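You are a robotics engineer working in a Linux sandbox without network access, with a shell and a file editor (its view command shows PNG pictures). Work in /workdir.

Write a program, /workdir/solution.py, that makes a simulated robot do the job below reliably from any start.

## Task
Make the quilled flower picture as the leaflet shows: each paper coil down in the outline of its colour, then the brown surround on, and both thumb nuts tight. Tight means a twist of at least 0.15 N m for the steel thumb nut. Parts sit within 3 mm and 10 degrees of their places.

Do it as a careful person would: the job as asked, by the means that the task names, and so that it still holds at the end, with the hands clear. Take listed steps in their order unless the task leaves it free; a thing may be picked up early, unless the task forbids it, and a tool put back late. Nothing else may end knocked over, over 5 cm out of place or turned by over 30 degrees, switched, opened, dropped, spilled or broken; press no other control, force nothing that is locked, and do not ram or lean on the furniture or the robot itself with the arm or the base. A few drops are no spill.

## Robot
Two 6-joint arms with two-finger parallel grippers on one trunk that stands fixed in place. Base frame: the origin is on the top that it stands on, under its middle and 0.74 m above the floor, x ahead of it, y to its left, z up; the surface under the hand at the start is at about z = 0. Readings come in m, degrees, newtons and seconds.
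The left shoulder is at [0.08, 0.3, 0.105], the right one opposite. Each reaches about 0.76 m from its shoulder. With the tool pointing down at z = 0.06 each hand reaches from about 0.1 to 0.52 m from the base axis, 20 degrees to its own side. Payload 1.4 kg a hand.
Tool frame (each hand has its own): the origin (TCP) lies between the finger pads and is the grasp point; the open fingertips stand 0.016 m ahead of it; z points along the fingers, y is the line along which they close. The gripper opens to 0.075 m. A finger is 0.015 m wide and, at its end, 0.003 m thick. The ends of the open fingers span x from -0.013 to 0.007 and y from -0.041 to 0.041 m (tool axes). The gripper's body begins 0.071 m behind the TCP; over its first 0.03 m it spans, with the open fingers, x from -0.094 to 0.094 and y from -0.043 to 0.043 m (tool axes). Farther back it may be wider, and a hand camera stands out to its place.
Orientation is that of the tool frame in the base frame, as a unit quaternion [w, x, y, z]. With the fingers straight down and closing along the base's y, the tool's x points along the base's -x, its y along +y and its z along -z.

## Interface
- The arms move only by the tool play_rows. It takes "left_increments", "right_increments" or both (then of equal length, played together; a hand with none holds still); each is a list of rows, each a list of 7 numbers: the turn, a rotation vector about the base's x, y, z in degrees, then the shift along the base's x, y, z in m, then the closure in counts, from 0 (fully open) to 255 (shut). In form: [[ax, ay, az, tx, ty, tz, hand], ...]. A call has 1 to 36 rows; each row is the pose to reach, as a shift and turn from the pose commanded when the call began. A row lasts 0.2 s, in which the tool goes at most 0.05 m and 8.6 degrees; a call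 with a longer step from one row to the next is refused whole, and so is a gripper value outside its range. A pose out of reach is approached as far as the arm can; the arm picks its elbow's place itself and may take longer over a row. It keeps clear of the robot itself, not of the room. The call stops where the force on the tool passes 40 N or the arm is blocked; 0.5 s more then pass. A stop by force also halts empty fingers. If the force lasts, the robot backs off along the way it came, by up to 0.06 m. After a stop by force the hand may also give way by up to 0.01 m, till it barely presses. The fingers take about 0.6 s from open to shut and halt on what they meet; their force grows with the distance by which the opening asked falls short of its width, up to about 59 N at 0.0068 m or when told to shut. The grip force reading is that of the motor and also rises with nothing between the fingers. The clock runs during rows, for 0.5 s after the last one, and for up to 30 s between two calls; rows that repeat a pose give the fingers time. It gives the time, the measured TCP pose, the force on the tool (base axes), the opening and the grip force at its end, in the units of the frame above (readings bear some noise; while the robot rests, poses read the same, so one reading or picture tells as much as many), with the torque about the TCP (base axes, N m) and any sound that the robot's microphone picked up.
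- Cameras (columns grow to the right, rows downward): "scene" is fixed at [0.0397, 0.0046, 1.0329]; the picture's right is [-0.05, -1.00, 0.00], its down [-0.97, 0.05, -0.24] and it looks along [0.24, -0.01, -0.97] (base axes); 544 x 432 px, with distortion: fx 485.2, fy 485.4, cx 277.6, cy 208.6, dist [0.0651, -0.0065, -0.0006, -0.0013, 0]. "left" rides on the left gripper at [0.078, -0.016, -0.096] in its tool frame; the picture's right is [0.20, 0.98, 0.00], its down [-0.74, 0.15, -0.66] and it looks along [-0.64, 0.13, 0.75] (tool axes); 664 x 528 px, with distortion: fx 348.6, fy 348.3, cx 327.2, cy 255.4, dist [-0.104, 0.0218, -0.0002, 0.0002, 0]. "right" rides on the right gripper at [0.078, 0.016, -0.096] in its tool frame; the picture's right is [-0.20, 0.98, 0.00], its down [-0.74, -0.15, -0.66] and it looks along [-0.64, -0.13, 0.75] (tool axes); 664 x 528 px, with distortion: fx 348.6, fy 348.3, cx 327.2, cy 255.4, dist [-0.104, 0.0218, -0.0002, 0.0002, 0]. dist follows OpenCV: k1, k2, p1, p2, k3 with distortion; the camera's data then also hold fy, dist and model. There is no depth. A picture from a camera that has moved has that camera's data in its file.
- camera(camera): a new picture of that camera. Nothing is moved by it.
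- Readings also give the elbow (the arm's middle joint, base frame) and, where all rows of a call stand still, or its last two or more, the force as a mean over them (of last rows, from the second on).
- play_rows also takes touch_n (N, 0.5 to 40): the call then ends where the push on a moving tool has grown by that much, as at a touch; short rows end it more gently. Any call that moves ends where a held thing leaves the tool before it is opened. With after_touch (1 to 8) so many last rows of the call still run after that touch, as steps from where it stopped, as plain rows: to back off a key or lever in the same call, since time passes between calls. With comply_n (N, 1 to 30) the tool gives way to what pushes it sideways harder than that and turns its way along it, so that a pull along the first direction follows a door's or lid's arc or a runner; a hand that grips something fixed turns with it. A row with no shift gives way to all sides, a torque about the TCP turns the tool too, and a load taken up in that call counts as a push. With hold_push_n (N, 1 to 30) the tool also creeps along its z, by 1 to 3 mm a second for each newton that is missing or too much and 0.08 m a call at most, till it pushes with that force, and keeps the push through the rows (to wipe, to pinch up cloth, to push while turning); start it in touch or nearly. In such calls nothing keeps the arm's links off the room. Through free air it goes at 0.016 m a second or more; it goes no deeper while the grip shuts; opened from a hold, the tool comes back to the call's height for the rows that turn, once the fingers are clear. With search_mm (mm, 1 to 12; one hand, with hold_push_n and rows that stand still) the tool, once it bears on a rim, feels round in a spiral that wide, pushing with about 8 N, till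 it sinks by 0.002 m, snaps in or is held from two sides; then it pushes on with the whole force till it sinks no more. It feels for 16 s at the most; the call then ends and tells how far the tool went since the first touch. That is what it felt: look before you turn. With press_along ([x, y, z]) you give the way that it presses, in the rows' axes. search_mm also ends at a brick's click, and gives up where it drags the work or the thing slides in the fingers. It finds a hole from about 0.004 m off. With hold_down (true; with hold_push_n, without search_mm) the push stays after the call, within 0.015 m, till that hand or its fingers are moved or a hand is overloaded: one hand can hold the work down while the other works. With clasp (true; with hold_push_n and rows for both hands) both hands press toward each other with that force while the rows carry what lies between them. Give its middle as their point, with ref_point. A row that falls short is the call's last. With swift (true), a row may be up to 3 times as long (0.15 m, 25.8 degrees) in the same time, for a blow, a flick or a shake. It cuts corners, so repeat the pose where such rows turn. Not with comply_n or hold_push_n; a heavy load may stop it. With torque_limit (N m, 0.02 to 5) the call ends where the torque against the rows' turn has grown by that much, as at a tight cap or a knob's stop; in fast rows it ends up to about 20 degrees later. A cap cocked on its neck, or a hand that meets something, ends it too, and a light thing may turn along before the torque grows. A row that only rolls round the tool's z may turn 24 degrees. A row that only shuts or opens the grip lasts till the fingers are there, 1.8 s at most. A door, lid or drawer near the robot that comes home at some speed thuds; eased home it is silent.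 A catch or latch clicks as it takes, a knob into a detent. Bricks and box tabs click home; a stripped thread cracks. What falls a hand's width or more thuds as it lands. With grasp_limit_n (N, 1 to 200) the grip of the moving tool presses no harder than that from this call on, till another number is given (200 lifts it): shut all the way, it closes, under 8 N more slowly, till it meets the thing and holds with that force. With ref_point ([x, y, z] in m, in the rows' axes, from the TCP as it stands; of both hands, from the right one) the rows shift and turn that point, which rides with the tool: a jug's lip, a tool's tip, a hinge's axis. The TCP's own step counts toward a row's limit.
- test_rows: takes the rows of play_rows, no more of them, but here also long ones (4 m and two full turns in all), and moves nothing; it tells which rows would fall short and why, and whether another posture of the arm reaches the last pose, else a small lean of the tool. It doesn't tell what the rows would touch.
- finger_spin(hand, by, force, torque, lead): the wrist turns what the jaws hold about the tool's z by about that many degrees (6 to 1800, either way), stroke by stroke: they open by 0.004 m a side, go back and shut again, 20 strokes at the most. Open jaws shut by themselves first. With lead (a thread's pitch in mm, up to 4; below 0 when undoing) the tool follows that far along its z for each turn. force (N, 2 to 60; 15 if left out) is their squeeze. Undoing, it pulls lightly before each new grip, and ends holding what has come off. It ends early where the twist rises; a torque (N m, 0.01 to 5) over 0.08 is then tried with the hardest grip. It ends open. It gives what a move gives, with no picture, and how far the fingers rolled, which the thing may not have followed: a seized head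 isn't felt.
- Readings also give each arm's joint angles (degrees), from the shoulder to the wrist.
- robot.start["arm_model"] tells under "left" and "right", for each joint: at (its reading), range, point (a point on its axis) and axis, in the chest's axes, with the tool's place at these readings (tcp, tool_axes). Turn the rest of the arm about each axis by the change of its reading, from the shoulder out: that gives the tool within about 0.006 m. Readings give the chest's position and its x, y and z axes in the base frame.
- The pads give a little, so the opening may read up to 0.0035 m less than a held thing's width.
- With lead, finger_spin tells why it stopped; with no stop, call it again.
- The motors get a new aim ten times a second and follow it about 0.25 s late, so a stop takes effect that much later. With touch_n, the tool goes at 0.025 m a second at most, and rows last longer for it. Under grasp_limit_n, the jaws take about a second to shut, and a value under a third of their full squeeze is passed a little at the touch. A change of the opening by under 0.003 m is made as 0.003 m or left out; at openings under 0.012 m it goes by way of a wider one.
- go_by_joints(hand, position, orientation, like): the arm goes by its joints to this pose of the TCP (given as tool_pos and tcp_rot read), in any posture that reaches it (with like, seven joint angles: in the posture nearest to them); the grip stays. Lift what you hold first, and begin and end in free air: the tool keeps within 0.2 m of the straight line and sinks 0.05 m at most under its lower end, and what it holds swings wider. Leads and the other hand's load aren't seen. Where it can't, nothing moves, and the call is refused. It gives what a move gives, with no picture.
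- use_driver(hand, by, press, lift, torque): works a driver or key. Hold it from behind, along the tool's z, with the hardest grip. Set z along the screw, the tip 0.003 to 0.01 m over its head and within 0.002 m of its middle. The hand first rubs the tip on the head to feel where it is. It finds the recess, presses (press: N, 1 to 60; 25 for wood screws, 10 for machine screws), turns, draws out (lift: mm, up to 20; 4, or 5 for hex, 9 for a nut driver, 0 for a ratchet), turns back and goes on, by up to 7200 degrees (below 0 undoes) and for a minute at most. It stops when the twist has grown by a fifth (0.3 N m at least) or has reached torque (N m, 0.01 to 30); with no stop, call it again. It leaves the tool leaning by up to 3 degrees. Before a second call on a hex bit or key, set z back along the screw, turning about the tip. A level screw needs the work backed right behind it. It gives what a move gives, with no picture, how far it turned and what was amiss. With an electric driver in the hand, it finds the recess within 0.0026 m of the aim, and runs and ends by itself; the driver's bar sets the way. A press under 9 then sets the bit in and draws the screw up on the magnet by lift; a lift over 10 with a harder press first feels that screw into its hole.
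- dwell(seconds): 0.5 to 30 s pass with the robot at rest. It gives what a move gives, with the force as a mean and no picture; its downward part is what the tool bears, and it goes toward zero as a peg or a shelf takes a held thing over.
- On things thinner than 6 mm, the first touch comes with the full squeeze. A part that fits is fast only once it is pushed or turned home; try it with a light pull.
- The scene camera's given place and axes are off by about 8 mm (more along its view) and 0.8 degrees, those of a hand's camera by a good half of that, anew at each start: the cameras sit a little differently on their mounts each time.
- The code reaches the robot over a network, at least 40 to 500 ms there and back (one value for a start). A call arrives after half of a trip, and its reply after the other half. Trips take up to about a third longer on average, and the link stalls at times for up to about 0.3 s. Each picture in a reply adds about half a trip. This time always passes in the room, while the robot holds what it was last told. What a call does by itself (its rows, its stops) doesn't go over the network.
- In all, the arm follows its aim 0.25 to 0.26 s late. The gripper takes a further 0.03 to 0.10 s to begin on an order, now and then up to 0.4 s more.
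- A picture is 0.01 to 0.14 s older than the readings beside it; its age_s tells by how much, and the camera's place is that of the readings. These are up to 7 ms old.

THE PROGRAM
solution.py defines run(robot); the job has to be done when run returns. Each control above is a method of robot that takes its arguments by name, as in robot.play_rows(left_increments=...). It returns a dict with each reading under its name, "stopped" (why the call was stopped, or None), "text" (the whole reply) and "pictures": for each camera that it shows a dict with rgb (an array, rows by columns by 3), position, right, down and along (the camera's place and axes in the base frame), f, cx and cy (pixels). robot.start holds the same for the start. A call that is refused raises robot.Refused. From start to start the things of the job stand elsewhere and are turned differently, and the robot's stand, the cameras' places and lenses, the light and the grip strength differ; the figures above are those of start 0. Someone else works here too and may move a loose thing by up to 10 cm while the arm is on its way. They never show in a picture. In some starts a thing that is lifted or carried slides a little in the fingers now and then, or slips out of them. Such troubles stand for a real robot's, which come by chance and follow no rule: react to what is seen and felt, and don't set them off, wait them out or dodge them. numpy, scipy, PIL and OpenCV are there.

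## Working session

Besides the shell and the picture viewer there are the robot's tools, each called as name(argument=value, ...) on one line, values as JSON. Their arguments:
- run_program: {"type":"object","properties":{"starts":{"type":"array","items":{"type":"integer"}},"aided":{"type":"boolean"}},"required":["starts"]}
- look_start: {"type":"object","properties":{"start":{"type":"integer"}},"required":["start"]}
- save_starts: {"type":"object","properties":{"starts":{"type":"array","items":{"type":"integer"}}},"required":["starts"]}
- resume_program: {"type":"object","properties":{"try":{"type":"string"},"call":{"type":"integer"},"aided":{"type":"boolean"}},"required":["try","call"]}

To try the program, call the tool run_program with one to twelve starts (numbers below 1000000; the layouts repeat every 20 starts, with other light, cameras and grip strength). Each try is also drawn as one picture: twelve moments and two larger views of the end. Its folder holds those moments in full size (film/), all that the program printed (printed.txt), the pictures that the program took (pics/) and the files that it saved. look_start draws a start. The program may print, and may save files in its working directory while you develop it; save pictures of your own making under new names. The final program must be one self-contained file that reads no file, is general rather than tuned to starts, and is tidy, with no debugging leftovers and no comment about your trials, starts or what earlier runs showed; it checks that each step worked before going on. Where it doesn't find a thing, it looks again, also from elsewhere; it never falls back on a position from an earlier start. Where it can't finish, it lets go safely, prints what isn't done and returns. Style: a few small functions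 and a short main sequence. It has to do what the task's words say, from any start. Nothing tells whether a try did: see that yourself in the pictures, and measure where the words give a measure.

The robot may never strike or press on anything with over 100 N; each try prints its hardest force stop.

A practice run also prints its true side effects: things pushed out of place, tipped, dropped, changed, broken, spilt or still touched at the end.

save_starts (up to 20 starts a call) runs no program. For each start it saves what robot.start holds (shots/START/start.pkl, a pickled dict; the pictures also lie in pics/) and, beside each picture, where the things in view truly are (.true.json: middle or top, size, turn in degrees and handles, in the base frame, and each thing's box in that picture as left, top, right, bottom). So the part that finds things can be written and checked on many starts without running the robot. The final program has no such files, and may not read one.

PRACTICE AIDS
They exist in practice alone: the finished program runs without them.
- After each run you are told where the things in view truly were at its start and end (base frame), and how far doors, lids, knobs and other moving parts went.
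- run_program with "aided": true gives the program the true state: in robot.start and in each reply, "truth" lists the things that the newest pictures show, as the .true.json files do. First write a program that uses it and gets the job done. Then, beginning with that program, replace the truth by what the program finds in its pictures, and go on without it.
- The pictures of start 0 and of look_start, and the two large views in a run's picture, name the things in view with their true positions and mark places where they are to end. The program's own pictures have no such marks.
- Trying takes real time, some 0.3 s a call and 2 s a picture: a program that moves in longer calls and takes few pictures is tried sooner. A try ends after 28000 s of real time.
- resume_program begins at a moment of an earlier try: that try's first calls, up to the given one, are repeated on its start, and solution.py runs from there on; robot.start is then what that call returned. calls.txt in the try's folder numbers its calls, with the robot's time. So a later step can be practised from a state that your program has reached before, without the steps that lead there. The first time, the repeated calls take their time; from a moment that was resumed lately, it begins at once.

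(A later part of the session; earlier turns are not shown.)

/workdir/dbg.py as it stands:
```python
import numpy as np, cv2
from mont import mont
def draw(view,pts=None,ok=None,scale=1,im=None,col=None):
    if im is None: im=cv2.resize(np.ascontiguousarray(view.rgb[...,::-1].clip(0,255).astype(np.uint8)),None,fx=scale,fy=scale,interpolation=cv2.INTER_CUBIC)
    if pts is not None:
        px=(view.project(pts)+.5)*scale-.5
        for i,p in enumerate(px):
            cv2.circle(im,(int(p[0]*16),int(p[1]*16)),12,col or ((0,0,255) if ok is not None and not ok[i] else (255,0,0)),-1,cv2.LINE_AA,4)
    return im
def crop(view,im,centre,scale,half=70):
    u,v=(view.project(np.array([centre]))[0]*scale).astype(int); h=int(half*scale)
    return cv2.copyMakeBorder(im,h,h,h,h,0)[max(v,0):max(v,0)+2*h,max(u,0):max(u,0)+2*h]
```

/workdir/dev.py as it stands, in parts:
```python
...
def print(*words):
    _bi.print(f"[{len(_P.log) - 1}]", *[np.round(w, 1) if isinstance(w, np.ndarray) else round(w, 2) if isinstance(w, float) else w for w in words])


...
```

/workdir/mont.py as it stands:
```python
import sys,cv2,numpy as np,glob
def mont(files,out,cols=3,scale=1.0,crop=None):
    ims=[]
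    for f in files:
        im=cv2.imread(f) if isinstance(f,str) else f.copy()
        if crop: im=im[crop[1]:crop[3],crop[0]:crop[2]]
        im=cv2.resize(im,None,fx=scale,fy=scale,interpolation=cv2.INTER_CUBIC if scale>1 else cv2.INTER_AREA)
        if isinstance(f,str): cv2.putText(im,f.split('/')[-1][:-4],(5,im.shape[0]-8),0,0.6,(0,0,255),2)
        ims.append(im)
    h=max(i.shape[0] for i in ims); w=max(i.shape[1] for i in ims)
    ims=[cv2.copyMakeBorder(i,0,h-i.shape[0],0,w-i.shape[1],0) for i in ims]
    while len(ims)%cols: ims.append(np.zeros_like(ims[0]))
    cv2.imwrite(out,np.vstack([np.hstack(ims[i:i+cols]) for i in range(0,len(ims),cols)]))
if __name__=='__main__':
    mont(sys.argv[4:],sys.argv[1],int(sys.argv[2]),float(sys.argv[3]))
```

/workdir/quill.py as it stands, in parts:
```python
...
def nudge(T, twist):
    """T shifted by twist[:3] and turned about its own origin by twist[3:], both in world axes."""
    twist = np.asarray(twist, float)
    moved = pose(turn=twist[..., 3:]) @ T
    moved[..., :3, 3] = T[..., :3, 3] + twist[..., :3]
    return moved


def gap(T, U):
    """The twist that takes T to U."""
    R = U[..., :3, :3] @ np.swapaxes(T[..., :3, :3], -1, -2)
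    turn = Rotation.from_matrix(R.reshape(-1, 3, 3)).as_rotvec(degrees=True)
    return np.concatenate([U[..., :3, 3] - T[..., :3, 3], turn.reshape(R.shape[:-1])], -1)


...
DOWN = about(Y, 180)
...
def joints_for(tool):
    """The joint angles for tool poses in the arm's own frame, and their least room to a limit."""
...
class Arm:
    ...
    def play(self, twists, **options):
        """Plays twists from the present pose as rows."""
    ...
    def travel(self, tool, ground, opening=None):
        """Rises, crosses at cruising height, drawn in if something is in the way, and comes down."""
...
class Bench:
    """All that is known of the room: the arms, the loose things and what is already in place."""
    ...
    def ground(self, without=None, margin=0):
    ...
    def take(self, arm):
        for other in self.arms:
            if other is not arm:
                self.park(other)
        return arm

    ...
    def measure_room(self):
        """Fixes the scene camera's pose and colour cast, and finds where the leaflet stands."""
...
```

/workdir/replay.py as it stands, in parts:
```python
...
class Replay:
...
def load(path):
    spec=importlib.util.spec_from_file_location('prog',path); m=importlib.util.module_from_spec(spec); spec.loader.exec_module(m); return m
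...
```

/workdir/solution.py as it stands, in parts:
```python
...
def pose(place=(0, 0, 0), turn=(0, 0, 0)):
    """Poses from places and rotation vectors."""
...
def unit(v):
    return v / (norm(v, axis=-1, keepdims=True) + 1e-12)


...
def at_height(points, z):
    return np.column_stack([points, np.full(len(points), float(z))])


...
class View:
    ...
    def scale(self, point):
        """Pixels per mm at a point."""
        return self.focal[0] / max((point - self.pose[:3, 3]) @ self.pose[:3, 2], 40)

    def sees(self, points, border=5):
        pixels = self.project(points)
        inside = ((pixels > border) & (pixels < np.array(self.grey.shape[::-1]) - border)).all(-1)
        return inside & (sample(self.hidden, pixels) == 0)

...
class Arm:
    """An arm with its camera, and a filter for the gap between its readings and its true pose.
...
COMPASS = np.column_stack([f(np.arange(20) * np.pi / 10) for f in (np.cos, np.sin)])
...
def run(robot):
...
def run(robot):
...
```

View /workdir/runs/009_start3/film.png

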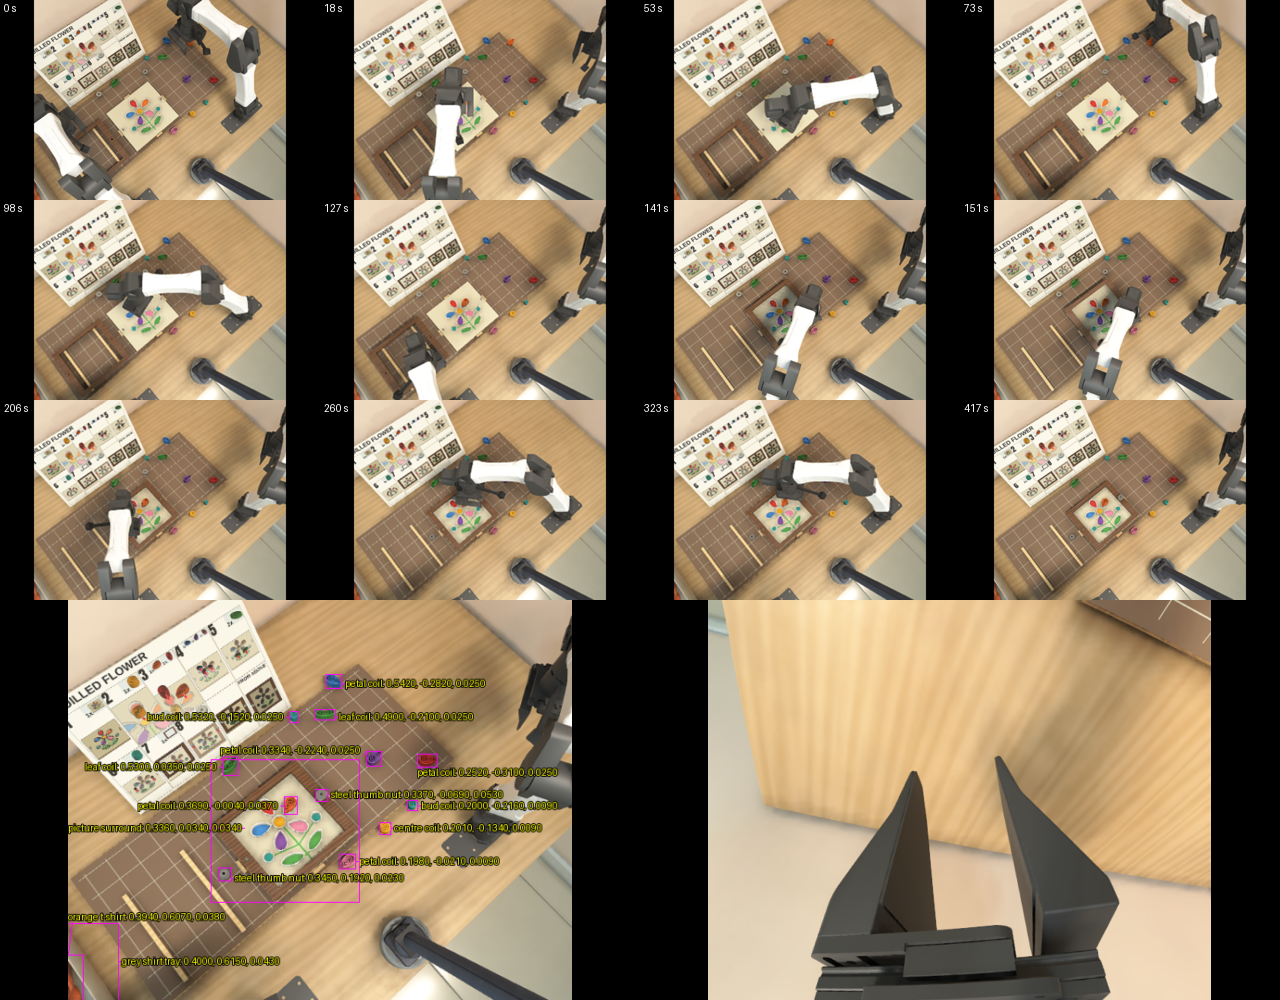

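```bash
cd /workdir && cat > show.py <<'E'
import sys
from replay import *
from mont import mont
def pics(folder,ids,cols=3,scale=.8,crop=None,out='v/a.png'):
    r=Replay(folder); ims=[]
    for i in ids:
        j=max(k for k in r.files if k<=i); im=cv2.imread(r.files[j])
        if crop: im=im[crop[1]:crop[3],crop[0]:crop[2]].copy()
        cv2.putText(im,str(j),(5,im.shape[0]-6),0,.5,(0,0,255),1); ims.append(im)
    mont(ims,out,cols,scale)
if __name__=='__main__':
    a=sys.argv
    pics(a[1],[int(x) for x in a[2].split(',')],int(a[3]) if len(a)>3 else 3,float(a[4]) if len(a)>4 else .8,[int(x) for x in a[5].split(',')] if len(a)>5 else None)
E
python3 show.py runs/009_start2 50,59,68,71,74,77,78,81,93 3 .85
python3 - <<'E'
import pickle
for s in 3,6:
    L=pickle.load(open(f'/workdir/runs/009_start{s}/log.pkl','rb'))
    for i,(n,k,r) in enumerate(L):
        if n=='finger_spin':
            t=r['text'].split('\n'); print(s,i,k['by'],r['stopped'],[l for l in t if not l.startswith(('left_','right_','chest','truth'))][1:][:3], [x for x in r if not x.startswith(('left_','right_','chest'))])
E
```

```text
3 103 360 the grip shut on nothing ['fingers rolled: 100.0', 'strokes: 2', 'stopped: the grip shut on nothing'] ['stopped', 'text', 'time', 'fingers rolled', 'strokes', 'truth', 'pictures']
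3 105 1800 the jaws are shut, and hold nothing ['fingers rolled: 0.0', 'strokes: 0', 'stopped: the jaws are shut, and hold nothing'] ['stopped', 'text', 'time', 'fingers rolled', 'strokes', 'truth', 'pictures']
3 107 1800 the jaws are shut, and hold nothing ['fingers rolled: 0.0', 'strokes: 0', 'stopped: the jaws are shut, and hold nothing'] ['stopped', 'text', 'time', 'fingers rolled', 'strokes', 'truth', 'pictures']
3 187 360 the arm has no room for the strokes ['fingers rolled: 103.0', 'strokes: 5', 'stopped: the arm has no room for the strokes'] ['stopped', 'text', 'time', 'fingers rolled', 'strokes', 'truth', 'pictures']
3 189 1800 the arm has no room for the strokes ['fingers rolled: 3.0', 'strokes: 3', 'stopped: the arm has no room for the strokes'] ['stopped', 'text', 'time', 'fingers rolled', 'strokes', 'truth', 'pictures']
3 191 1800 the arm has no room for the strokes ['fingers rolled: 3.0', 'strokes: 3', 'stopped: the arm has no room for the strokes'] ['stopped', 'text', 'time', 'fingers rolled', 'strokes', 'truth', 'pictures']
6 143 360 the grip shut on nothing ['fingers rolled: 90.0', 'strokes: 2', 'stopped: the grip shut on nothing'] ['stopped', 'text', 'time', 'fingers rolled', 'strokes', 'truth', 'pictures']
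6 145 1800 the jaws are shut, and hold nothing ['fingers rolled: 0.0', 'strokes: 0', 'stopped: the jaws are shut, and hold nothing'] ['stopped', 'text', 'time', 'fingers rolled', 'strokes', 'truth', 'pictures']
6 147 1800 the jaws are shut, and hold nothing ['fingers rolled: 0.0', 'strokes: 0', 'stopped: the jaws are shut, and hold nothing'] ['stopped', 'text', 'time', 'fingers rolled', 'strokes', 'truth', 'pictures']
6 173 360 the arm has no room for the strokes ['fingers rolled: 103.0', 'strokes: 5', 'stopped: the arm has no room for the strokes'] ['stopped', 'text', 'time', 'fingers rolled', 'strokes', 'truth', 'pictures']
6 175 1800 the arm has no room for the strokes ['fingers rolled: 3.0', 'strokes: 3', 'stopped: the arm has no room for the strokes'] ['stopped', 'text', 'time', 'fingers rolled', 'strokes', 'truth', 'pictures']
6 177 1800 the grip shut on nothing ['fingers rolled: 2.0', 'strokes: 2', 'stopped: the grip shut on nothing'] ['stopped', 'text', 'time', 'fingers rolled', 'strokes', 'truth', 'pictures']
```

View /workdir/v/a.png

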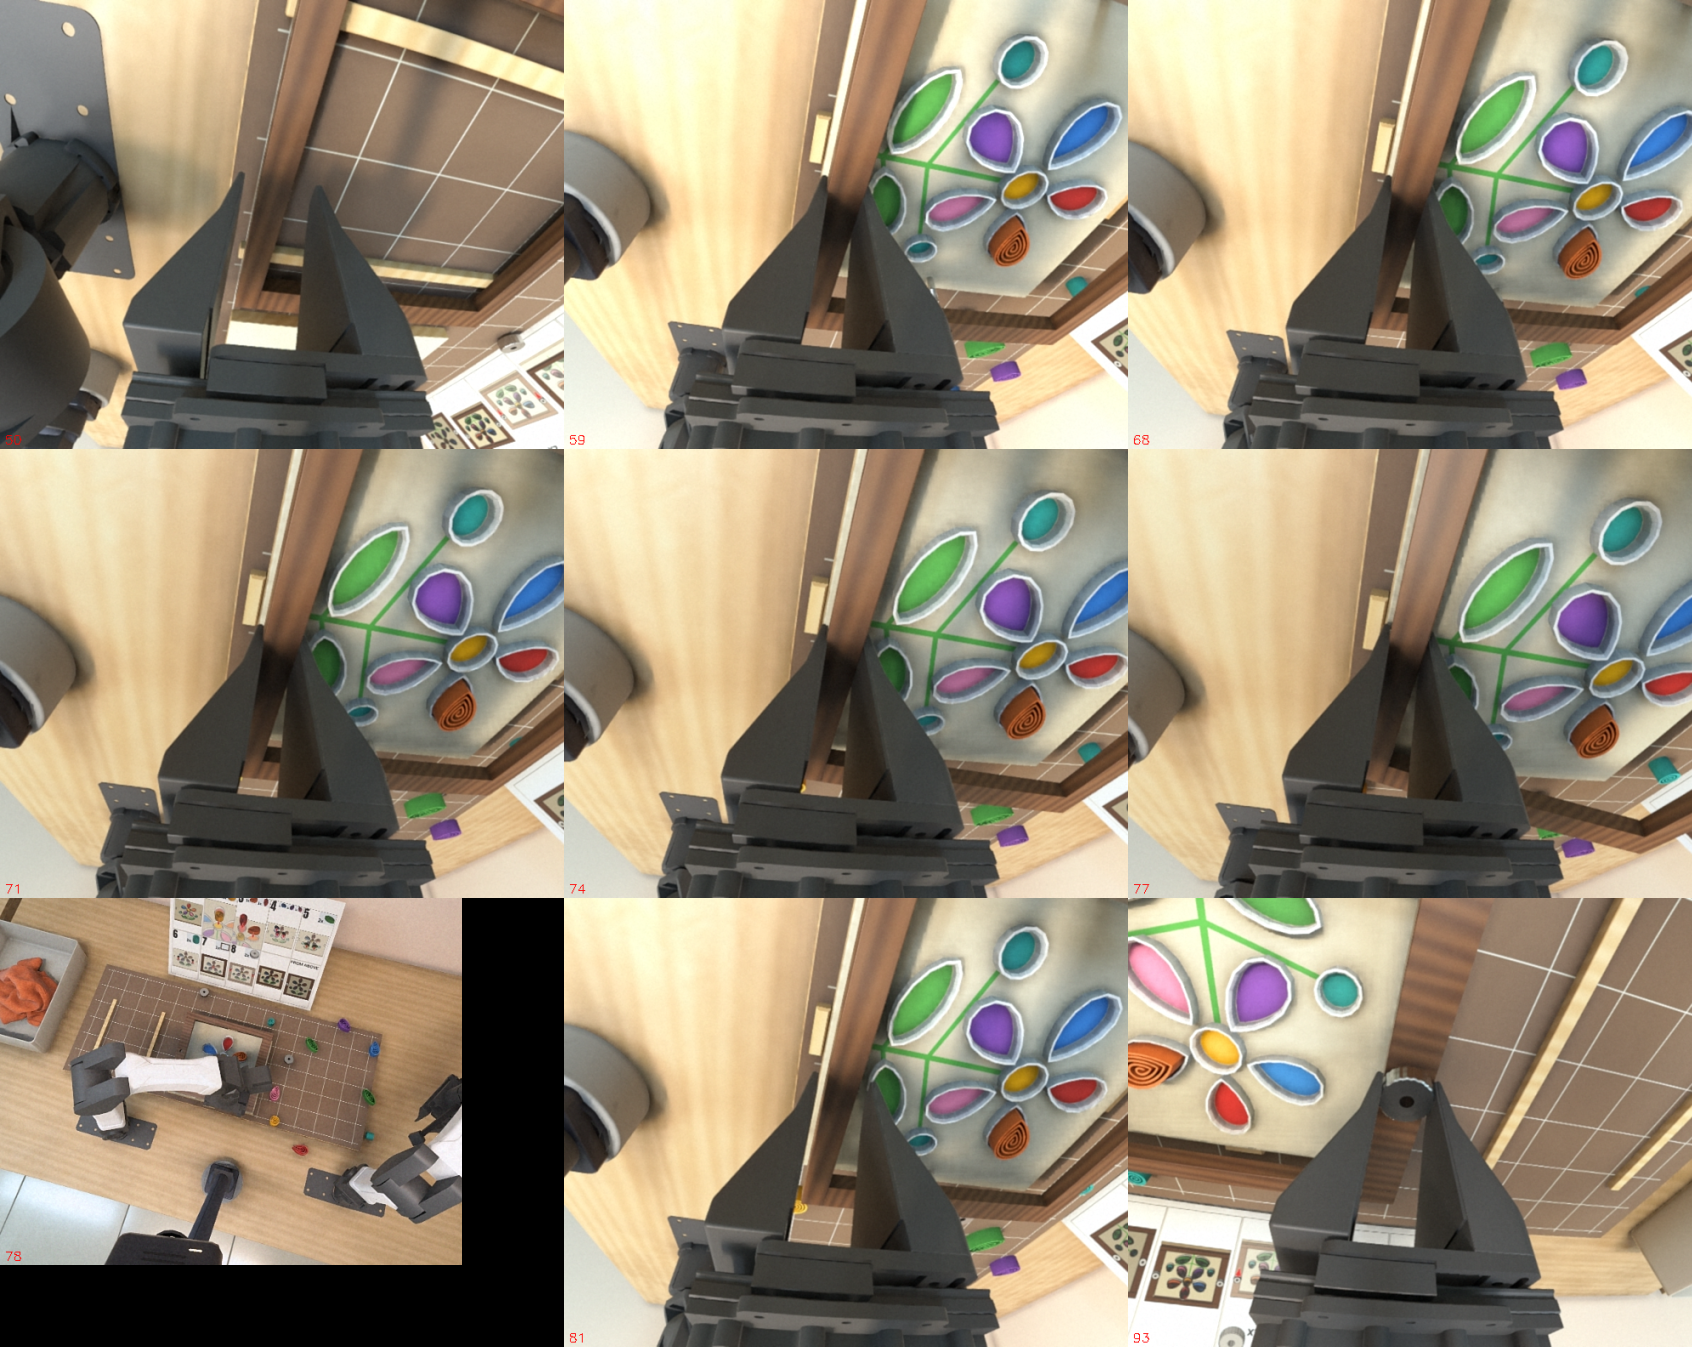

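```bash
cd /workdir && cat > tr.py <<'E'
import pickle, sys, numpy as np
def trace(folder,name,a,b):
    L=pickle.load(open(folder+'/log.pkl','rb'))
    pc=np.array([t for t in L[0][2]['truth'] if t['name']=='picture panel'][0]['centre'])*1000; pc[2]=0
    last=None
    for i,(n,k,r) in enumerate(L):
        if a<=i<=b and isinstance(r,dict) and n=='camera':
            now=[(np.round(np.array(t['centre'])*1000-pc).astype(int).tolist(),t.get('yaw'),t.get('tilt'),[round(1000*z) for z in t.get('foot_top_z',[])]) for t in r.get('truth',[]) if name in t['name']]
            if now!=last: print(i,k['camera'],now)
            last=now
if __name__=='__main__': trace(sys.argv[1],sys.argv[2],int(sys.argv[3]),int(sys.argv[4]))
E
python3 tr.py runs/009_start2 surround 48 140; echo; python3 tr.py runs/009_start3 surround 50 120; echo;  python3 tr.py runs/009_start6 surround 76 140; echo; python3 tr.py runs/009_start3 nut 88 195;  echo; python3 tr.py runs/009_start6 nut 128 195
```

```text
48 left [([0, 265, 30], -90.0, 0, [24, 36])]
55 left [([-2, 264, 71], -90.0, 0, [64, 78])]
59 left [([1, 3, 73], -90.0, 1, [65, 80])]
62 left [([1, 3, 65], -90.0, 0, [59, 72])]
65 left [([1, 3, 62], -90.0, 0, [55, 69])]
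68 left [([0, 3, 61], -90.0, 0, [54, 68])]
71 left [([1, 3, 58], -90.0, 0, [52, 64])]
74 left [([1, 3, 58], -90.0, 4, [44, 72])]
77 left [([0, 3, 59], -90.0, 13, [29, 88])]
81 left [([2, 3, 58], -90.0, 1, [50, 66])]
93 left [([2, 3, 58], -90.0, 2, [49, 67])]
95 left [([2, 3, 62], -90.0, 3, [47, 77])]
97 left [([-2, -1, 53], -91.0, 3, [41, 65])]
100 left [([-2, 0, 52], -91.0, 4, [37, 67])]
106 left [([-2, -1, 52], -91.0, 4, [37, 67])]
110 left [([-2, 0, 52], -91.0, 4, [35, 70])]
112 left [([-2, 0, 47], -91.0, 6, [28, 65])]
115 left [([-2, 0, 47], -90.0, 6, [28, 65])]

50 left [([0, 265, 30], -90.0, 0, [24, 36])]
57 left [([0, 263, 69], -90.0, 1, [61, 77])]
61 left [([4, -1, 71], -90.0, 1, [64, 78])]
64 left [([0, 0, 63], -90.0, 0, [56, 70])]
67 left [([0, -1, 58], -90.0, 1, [51, 65])]
70 left [([2, 0, 59], -90.0, 1, [51, 67])]
73 left [([2, 1, 55], -91.0, 3, [41, 68])]
76 left [([2, 0, 52], -91.0, 5, [34, 71])]
79 left [([1, 1, 57], -91.0, 11, [28, 86])]
83 left [([1, 0, 47], -91.0, 6, [28, 65])]
94 left [([0, 0, 40], -90.0, 3, [28, 53])]
98 left [([0, 0, 42], -90.0, 3, [28, 56])]
100 left [([0, 0, 41], -90.0, 3, [28, 55])]
102 left [([0, 0, 43], -90.0, 3, [29, 57])]
104 left [([0, 0, 34], -90.0, 0, [28, 40])]

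76 left [([0, 265, 30], -90.0, 0, [24, 36])]
83 left [([-2, 266, 71], -90.0, 0, [64, 78])]
87 left [([3, 2, 71], -90.0, 1, [63, 79])]
90 left [([1, 2, 64], -90.0, 0, [57, 71])]
91 scene [([0, 2, 64], -90.0, 0, [57, 71])]
93 left [([0, 1, 61], -90.0, 1, [54, 68])]
96 left [([0, 1, 59], -90.0, 0, [52, 66])]
99 left [([1, 1, 57], -90.0, 1, [49, 65])]
102 left [([1, 1, 46], -90.0, 1, [39, 53])]
105 left [([1, 1, 46], -90.0, 5, [31, 62])]
109 left [([1, 1, 46], -90.0, 0, [40, 53])]
138 left [([1, 1, 46], -90.0, 2, [36, 56])]
140 left [([1, 1, 46], -90.0, 0, [39, 53])]

88 left [([148, -136, 23], -154.0, 0, [16, 30]), ([196, 86, 23], -106.0, 0, [16, 30])]
92 left [([148, -136, 23], -154.0, 0, [16, 30]), ([199, 85, 23], -105.0, 0, [16, 30])]
94 left [([148, -136, 23], -154.0, 0, [16, 30]), ([2, 104, 70], -16.0, 4, [62, 78])]
96 left [([148, -136, 23], -154.0, 0, [16, 30]), ([2, 102, 59], -16.0, 4, [51, 67])]
98 left [([148, -136, 23], -154.0, 0, [16, 30]), ([2, 102, 59], -16.0, 3, [51, 67])]
100 left [([148, -136, 23], -154.0, 0, [16, 30]), ([2, 102, 59], -16.0, 2, [51, 67])]
102 left [([148, -136, 23], -154.0, 0, [16, 30]), ([2, 103, 59], -16.0, 3, [51, 67])]
104 left [([148, -136, 23], -154.0, 0, [16, 30]), ([10, 157, 23], 158.0, 180, [16, 30])]
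121 right [([150, -136, 24], -155.0, 1, [16, 31]), ([10, 157, 23], 158.0, 180, [16, 30])]
124 right [([-1, -101, 69], -35.0, 4, [60, 77]), ([10, 157, 23], 158.0, 180, [16, 30])]
126 right [([1, -100, 60], -35.0, 4, [52, 68]), ([10, 157, 23], 158.0, 180, [16, 30])]
128 right [([1, -100, 59], -35.0, 4, [51, 67]), ([10, 157, 23], 158.0, 180, [16, 30])]
130 right [([1, -100, 59], -35.0, 8, [49, 68]), ([10, 157, 23], 158.0, 180, [16, 30])]
132 right [([0, -103, 53], -35.0, 0, [46, 60]), ([10, 157, 23], 158.0, 180, [16, 30])]
141 right [([0, -102, 53], -35.0, 0, [46, 60]), ([10, 157, 23], 158.0, 180, [16, 30])]
143 right [([1, -101, 68], -35.0, 3, [60, 76]), ([10, 157, 23], 158.0, 180, [16, 30])]
145 right [([2, -101, 59], -35.0, 4, [51, 67]), ([10, 157, 23], 158.0, 180, [16, 30])]
149 right [([1, -102, 55], -35.0, 12, [45, 65]), ([10, 157, 23], 158.0, 180, [16, 30])]
151 right [([1, -103, 53], -35.0, 0, [46, 60]), ([10, 157, 23], 158.0, 180, [16, 30])]
160 right [([0, -102, 53], -35.0, 0, [46, 60]), ([10, 157, 23], 158.0, 180, [16, 30])]
162 right [([2, -101, 68], -35.0, 3, [60, 76]), ([10, 157, 23], 158.0, 180, [16, 30])]
164 right [([3, -101, 59], -35.0, 3, [51, 67]), ([10, 157, 23], 158.0, 180, [16, 30])]
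166 right [([3, -101, 59], -35.0, 4, [51, 67]), ([10, 157, 23], 158.0, 180, [16, 30])]
168 right [([3, -102, 54], -36.0, 20, [42, 66]), ([10, 157, 23], 158.0, 180, [16, 30])]
171 right [([1, -103, 53], -34.0, 0, [46, 60]), ([10, 157, 23], 158.0, 180, [16, 30])]
178 right [([4, -101, 69], -34.0, 3, [61, 76]), ([10, 157, 23], 158.0, 180, [16, 30])]
180 right [([3, -102, 59], -34.0, 4, [51, 67]), ([10, 157, 23], 158.0, 180, [16, 30])]
182 right [([3, -102, 59], -34.0, 5, [50, 67]), ([10, 157, 23], 158.0, 180, [16, 30])]
184 right [([2, -103, 53], -35.0, 0, [46, 60]), ([10, 157, 23], 158.0, 180, [16, 30])]
188 right [([2, -103, 53], -136.0, 0, [46, 60]), ([10, 157, 23], 158.0, 180, [16, 30])]
190 right [([2, -103, 53], -135.0, 0, [46, 60]), ([10, 157, 23], 158.0, 180, [16, 30])]
192 right [([2, -104, 53], -135.0, 0, [46, 60]), ([10, 157, 23], 158.0, 180, [16, 30])]

128 left [([184, -131, 23], 12.0, 0, [16, 30]), ([-80, -165, 23], -172.0, 0, [16, 30])]
132 left [([184, -131, 23], 12.0, 0, [16, 30]), ([-80, -166, 24], -173.0, 0, [17, 31])]
134 left [([184, -131, 23], 12.0, 0, [16, 30]), ([1, 99, 69], 127.0, 3, [62, 77])]
136 left [([184, -131, 23], 12.0, 0, [16, 30]), ([2, 102, 60], 127.0, 4, [52, 68])]
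138 left [([184, -131, 23], 12.0, 0, [16, 30]), ([2, 103, 59], 127.0, 3, [51, 67])]
140 left [([184, -131, 23], 12.0, 0, [16, 30]), ([1, 103, 59], 127.0, 0, [52, 66])]
144 left [([184, -131, 23], 12.0, 0, [16, 30]), ([10, 156, 23], -42.0, 180, [16, 30])]
161 right [([185, -131, 23], 12.0, 0, [16, 30]), ([10, 156, 23], -42.0, 180, [16, 30])]
164 right [([3, -101, 70], 132.0, 4, [62, 78]), ([10, 156, 23], -42.0, 180, [16, 30])]
166 right [([1, -101, 58], 133.0, 4, [50, 66]), ([10, 156, 23], -42.0, 180, [16, 30])]
170 right [([0, -102, 53], 134.0, 0, [46, 60]), ([10, 156, 23], -42.0, 180, [16, 30])]
174 right [([1, -102, 53], 35.0, 0, [46, 60]), ([10, 156, 23], -42.0, 180, [16, 30])]
178 right [([1, -102, 53], 36.0, 0, [46, 60]), ([10, 156, 23], -42.0, 180, [16, 30])]
```

```bash
cd /workdir && python3 show.py runs/009_start3 94,96,102,104,124,128,130,136,147,149,186,188 4 1.6 200,90,460,320
```

```text
(no output)
```

View /workdir/v/a.png

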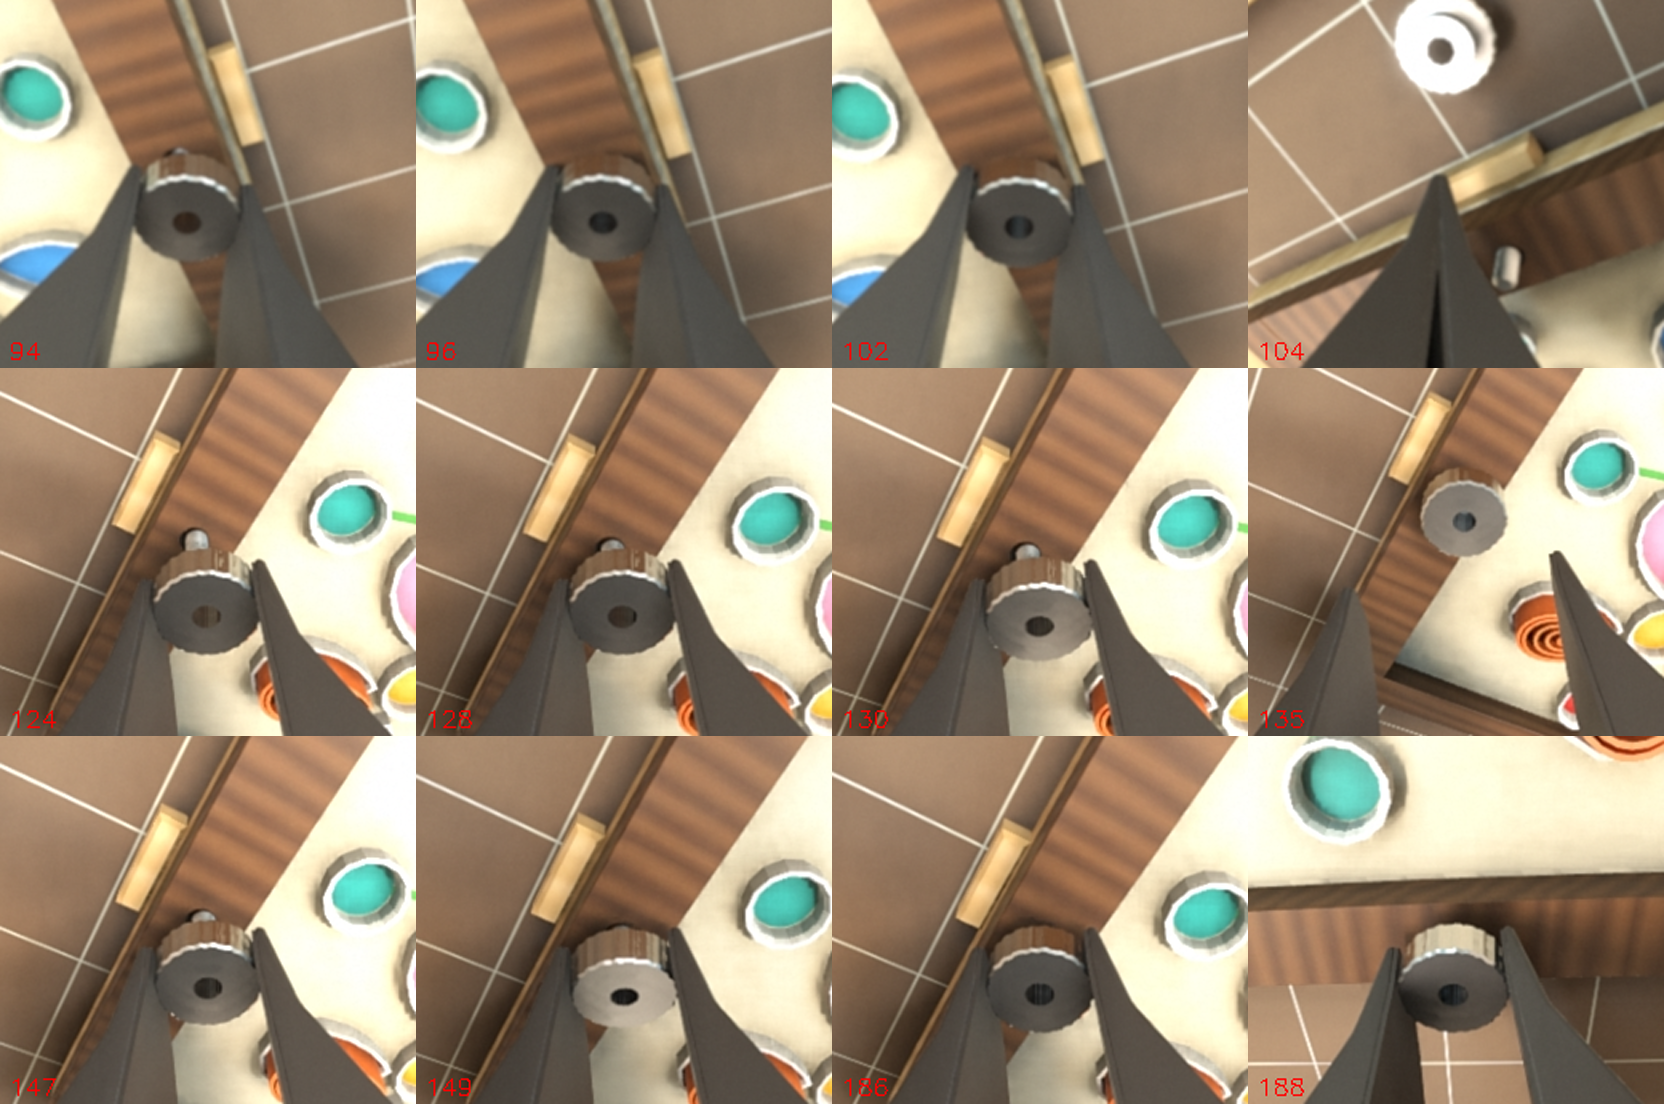

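```bash
cd /workdir && cat > t23.py <<'E'
from replay import *
from dbg import *
import sys
# collect all hand views of a run with their estimated poses
def views(folder,path=None,stop=10**9):
    m=load(path or folder+'/solution.py'); r=Replay(folder,stop); out={}
    old=m.Arm.locate_camera
    def lc(self,view,ground,start=None):
        ok=old(self,view,ground,start); import copy; v=copy.copy(view); v.hidden=view.hidden.copy(); v.pose=view.pose.copy(); v.ok=ok; v.tool=self.tool; v.mount=self.mount; v.side=self.side; v.opening=self.opening; v.fit=self.fit; out[r.i]=v; return ok
    m.Arm.locate_camera=lc
    import io,contextlib
    try:
        with contextlib.redirect_stdout(io.StringIO()): m.run(r)
    except Done: pass
    return m,out,r
if __name__=='__main__':
    ims=[]
    for s in 3,6,2,7:
        m,V,r=views(f'runs/009_start{s}',stop=45)
        for i,v in V.items():
            for y in 102.5,-102.5:
                p=np.array([0,y,40.]); 
                if v.sees(np.array([p+(0,0,15),p-(0,0,15)])).all(): 
                    ray=m.unit(v.pose[:3,3]-p)
                    ims.append((v.scale(p)*np.hypot(*ray[:2]),s,i,y,v))
    ims.sort(key=lambda x:-x[0]); out=[]
    for sc,s,i,y,v in ims[:10]:
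        im=draw(v,scale=6); 
        pts=np.vstack([m.at_height(np.array([0,y])+3*m.COMPASS[::2],z) for z in (28,40,52)])
        im=draw(v,pts,scale=6,im=im)
        out.append(crop(v,im,(0,y,40),6,28)); print(round(sc,2),s,i,y)
    mont(out,'v/a.png',5,1)
E
python3 t23.py
```

```text
1.84 2 30 -102.5
1.69 2 27 -102.5
1.54 7 42 -102.5
1.52 3 42 -102.5
1.4 3 40 -102.5
1.39 3 38 -102.5
1.37 2 25 -102.5
1.28 3 36 -102.5
1.27 7 21 102.5
1.25 2 40 -102.5
```

View /workdir/v/a.png

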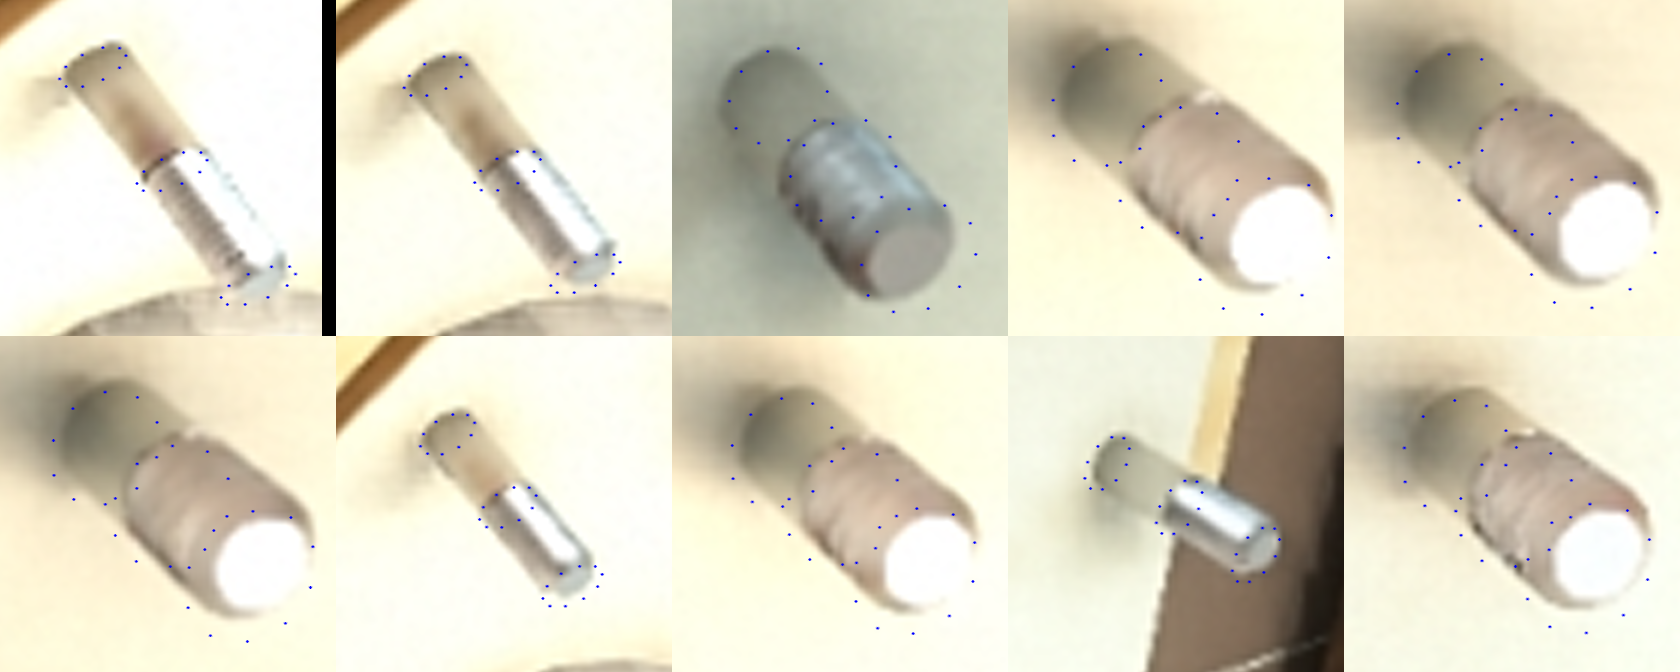

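```bash
cd /workdir && cat > t24.py <<'E'
from quill import *
import pickle
np.set_printoptions(suppress=True,linewidth=200,precision=2)
def rd(r,side):
    w,x,y,z=r[side+'_tcp_rot']; return pose(1000*np.array(r[side+'_tool_pos']),Rotation.from_quat([x,y,z,w]).as_rotvec(degrees=True))
def series(folder,side):
    L=pickle.load(open(folder+'/log.pkl','rb')); root=pose((60,300 if side=='left' else -300,105))
    cmd=prev=rd(L[0][2],side); out=[]
    for i,(n,k,r) in enumerate(L):
        if n=='finger_spin': break
        if n=='play_rows' and side+'_increments' in k:
            row=np.array(k[side+'_increments'][-1]); tw=np.r_[row[3:6]*1000,row[:3]]
            old=cmd; cmd=nudge(cmd,tw); now=rd(r,side)
            j=lambda T: joints_for(inv(root)@T)[0]
            out.append(dict(i=i,tw=tw,acc=gap(cmd,now),rel=gap(nudge(prev,tw),now),dj=j(cmd)-j(old),ej=j(now)-j(cmd),mj=j(now)-j(prev),n=len(k[side+'_increments']),f=r[side+'_ft_force']))
            if r['stopped']: cmd=now
            prev=now
    return out
if __name__=='__main__':
    S=series('runs/009_start3','left')
    for d in S[8:42]: print(d['i'],d['n'],d['tw'][:3],'acc',d['acc'][:3],'dj',d['dj'],'ej',d['ej'])
    for f in 3,6,2,7:
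        for side in 'left','right':
            S=series(f'runs/009_start{f}',side)
            print(f,side,len(S),np.median(np.abs([d['acc'] for d in S]),0),np.median(np.abs([d['rel'] for d in S]),0))
E
python3 t24.py
```

```text
48 17 [107.06 -67.31 -29.28] acc [-1.14 -0.71 -0.64] dj [-49.83  -3.7    9.55  -5.56  -0.1   37.89] ej [ 0.07 -0.21  0.29  0.02  0.11  0.08]
49 16 [  45.66 -116.32  -26.45] acc [-0.6   0.41  0.01] dj [-43.42  -3.32   8.43  -4.92  -0.    33.33] ej [ 0.1  -0.05  0.02  0.08  0.02 -0.21]
51 5 [ -5.47   0.78 -38.14] acc [-0.33  1.13  0.05] dj [-0.34 -0.2   8.91 -8.72 -0.08  0.72] ej [ 0.36  0.07 -0.07  0.17  0.05  0.13]
53 4 [  0.31  -0.24 -14.25] acc [0.17 0.37 0.3 ] dj [-0.06  1.44  2.4  -3.51 -0.04 -0.44] ej [ 0.24 -0.36  0.14 -0.04  0.15  0.63]
55 3 [0. 0. 0.] acc [-0.13  0.37  0.2 ] dj [0. 0. 0. 0. 0. 0.] ej [ 0.17 -0.24  0.1  -0.01  0.08  0.16]
56 7 [ 1.58 -0.97 42.4 ] acc [-2.12  0.45 -1.7 ] dj [-0.07 -1.77 -8.69 10.36  0.11  0.23] ej [ 0.32 -0.16  0.43  0.05  0.41  0.33]
59 12 [  -1.6  -140.64    0.28] acc [-2.62 -0.61  0.32] dj [-31.17  16.41 -13.24  -3.81   0.01 -31.1 ] ej [-0.2   0.09 -0.18  0.55  0.54  0.07]
60 12 [  -1.47 -128.92    0.26] acc [-0.75  0.01 -0.54] dj [-14.09  21.83 -25.12   2.5   -0.04 -14.03] ej [ 0.19 -0.02  0.1  -0.01  0.67  0.31]
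63 4 [-2.51  0.33 -8.79] acc [-1.64 -0.22  0.46] dj [-0.37 -0.15  2.21 -2.12 -0.12 -0.4 ] ej [ 0.14  0.17 -0.37  0.54  0.83  0.13]
66 3 [ 1.05 -0.12 -4.02] acc [-2.29 -0.5  -0.42] dj [ 0.06 -0.12  1.05 -1.34 -0.16  0.09] ej [ 0.05  0.14 -0.14  0.31  0.88  0.01]
69 2 [ 1.08  0.46 -0.03] acc [-1.87 -0.36  0.01] dj [ 0.12  0.07 -0.06  0.04 -0.14  0.12] ej [-0.03  0.12 -0.19  0.34  0.55 -0.07]
72 3 [-0.19 -0.08 -6.58] acc [-1.28  0.82 -0.21] dj [ 0.12  0.26  1.13 -1.36  0.33  0.11] ej [-0.15 -0.32  0.47 -0.2  -0.09 -0.17]
75 4 [-0.17 -1.14 -8.22] acc [-1.21  1.76  2.91] dj [ 0.24  0.78  0.81 -1.32  0.73  0.09] ej [-0.3  -0.38 -0.09  0.69 -0.56 -0.18]
78 5 [ -0.37  -1.26 -15.47] acc [-0.54  3.82  7.18] dj [ 0.14  0.93  2.28 -3.28  0.57 -0.13] ej [-0.37 -0.92 -0.29  1.5  -1.12  0.35]
81 2 [0. 0. 0.] acc [-0.14  3.12  2.48] dj [0. 0. 0. 0. 0. 0.] ej [-0.17 -0.37  0.03  0.76 -0.73  0.38]
82 7 [ 0.53  1.   45.21] acc [-0.37  0.92 -0.13] dj [ 0.14 -1.91 -7.86  9.75 -0.02  0.16] ej [-0.28 -0.19  0.34 -0.1  -0.57  0.07]
85 17 [295.56  92.22   5.71] acc [-1.24  0.6  -0.25] dj [ 34.4   32.58 -52.16  14.46  -1.05  63.89] ej [-0.06 -0.57  1.13 -0.52 -0.17 -0.26]
87 5 [ -0.62  -1.07 -43.36] acc [-0.02 -0.23  0.01] dj [-0.06  6.87 -3.39  1.84  0.22  0.51] ej [-0.09 -0.21  0.44 -0.36 -0.2  -0.24]
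89 4 [ -1.37  -0.35 -15.9 ] acc [-0.25  0.22  1.21] dj [-0.07 -0.87  5.26 -3.94  0.11  0.01] ej [-0.1  -0.4   0.54 -0.31 -0.32 -0.17]
90 2 [ 1.13 -2.13 -0.64] acc [ 0.53 -0.25  1.45] dj [-0.08  0.78 -1.37  0.5   0.25 -0.12] ej [-0.03 -0.34  0.34 -0.33 -0.11  0.03]
91 3 [0. 0. 0.] acc [ 0.23 -0.25  1.05] dj [0. 0. 0. 0. 0. 0.] ej [-0.04 -0.16  0.08 -0.09 -0.08  0.02]
93 20 [-196.56   21.51   43.13] acc [-0.51  0.84  2.12] dj [ -4.47 -35.52  49.52 -11.04   0.39 -94.06] ej [-0.15 -0.31 -0.06  0.31 -0.44  0.  ]
95 4 [ -0.34  -2.7  -10.47] acc [0.43 1.04 2.09] dj [-0.32  0.9   1.2  -1.76  0.15 -0.32] ej [ 0.04 -0.47  0.11 -0.02 -0.23  0.3 ]
97 2 [-0.81 -0.36 -2.72] acc [1.04 1.4  3.71] dj [-0.2   0.29  0.27 -0.25 -0.19 -0.21] ej [ 0.05 -0.69 -0.    0.08 -0.37  0.53]
99 3 [-0.57 -0.55 -6.01] acc [1.21 2.75 7.43] dj [ 0.01  0.93  0.21 -0.37  0.29  0.04] ej [ 0.16 -1.04 -0.37  0.72 -0.6   0.4 ]
101 4 [-0.52 -0.47 -8.7 ] acc [ 0.03  3.42 12.62] dj [ 0.03  1.59  0.   -0.29  0.31  0.07] ej [-0.02 -1.81 -0.51  1.4  -0.98  0.29]
3 left 34 [0.52 0.55 0.53 0.13 0.25 0.17] [0.52 0.65 0.73 0.17 0.2  0.14]
3 right 21 [0.42 0.46 0.53 0.11 0.09 0.11] [0.3  0.52 1.05 0.17 0.09 0.08]
6 left 44 [0.58 0.48 0.54 0.14 0.14 0.16] [0.44 0.52 0.71 0.12 0.14 0.12]
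6 right 33 [0.66 0.69 0.45 0.27 0.09 0.16] [0.81 0.5  0.83 0.25 0.15 0.21]
2 left 84 [0.46 0.71 0.8  0.14 0.18 0.13] [0.59 0.54 0.5  0.15 0.12 0.17]
2 right 23 [0.81 0.5  0.76 0.12 0.13 0.09] [0.41 0.62 0.7  0.08 0.11 0.12]
7 left 23 [0.41 0.43 0.47 0.11 0.1  0.13] [0.5  0.59 0.5  0.1  0.15 0.11]
7 right 18 [0.52 0.71 0.55 0.15 0.16 0.24] [0.57 0.59 0.44 0.16 0.25 0.13]
```

```bash
cd /workdir && cat > exp1.py <<'E'

def run(robot):
    bench = Bench(robot)
    bench.surround = pose((0, 265, 30))
    bench.measure_room()
    rng = np.random.default_rng(1)
    for arm, y in zip(bench.arms, (102, -102)):
        bench.take(arm)
        arm.travel(pose((0, y, 90), 30 * Z) @ DOWN, bench.ground(), 30)
        for k in range(12):
            tw = np.r_[rng.normal(size=3) * (1, 1, 1) * (1, 3)[k % 2] + (0, 0, (-8, -2, -2, 12)[k % 4]), rng.normal(size=3) * .3]
            n = int(norm(tw[:3]) / 4) + 1
            arm.play(np.outer(np.arange(1, n + 1) / n, tw))
            for _ in range(7):
                arm.play(np.zeros((1, 6)))
E
cat quill.py exp1.py dev.py > solution.py
```

```text
(no output)
```

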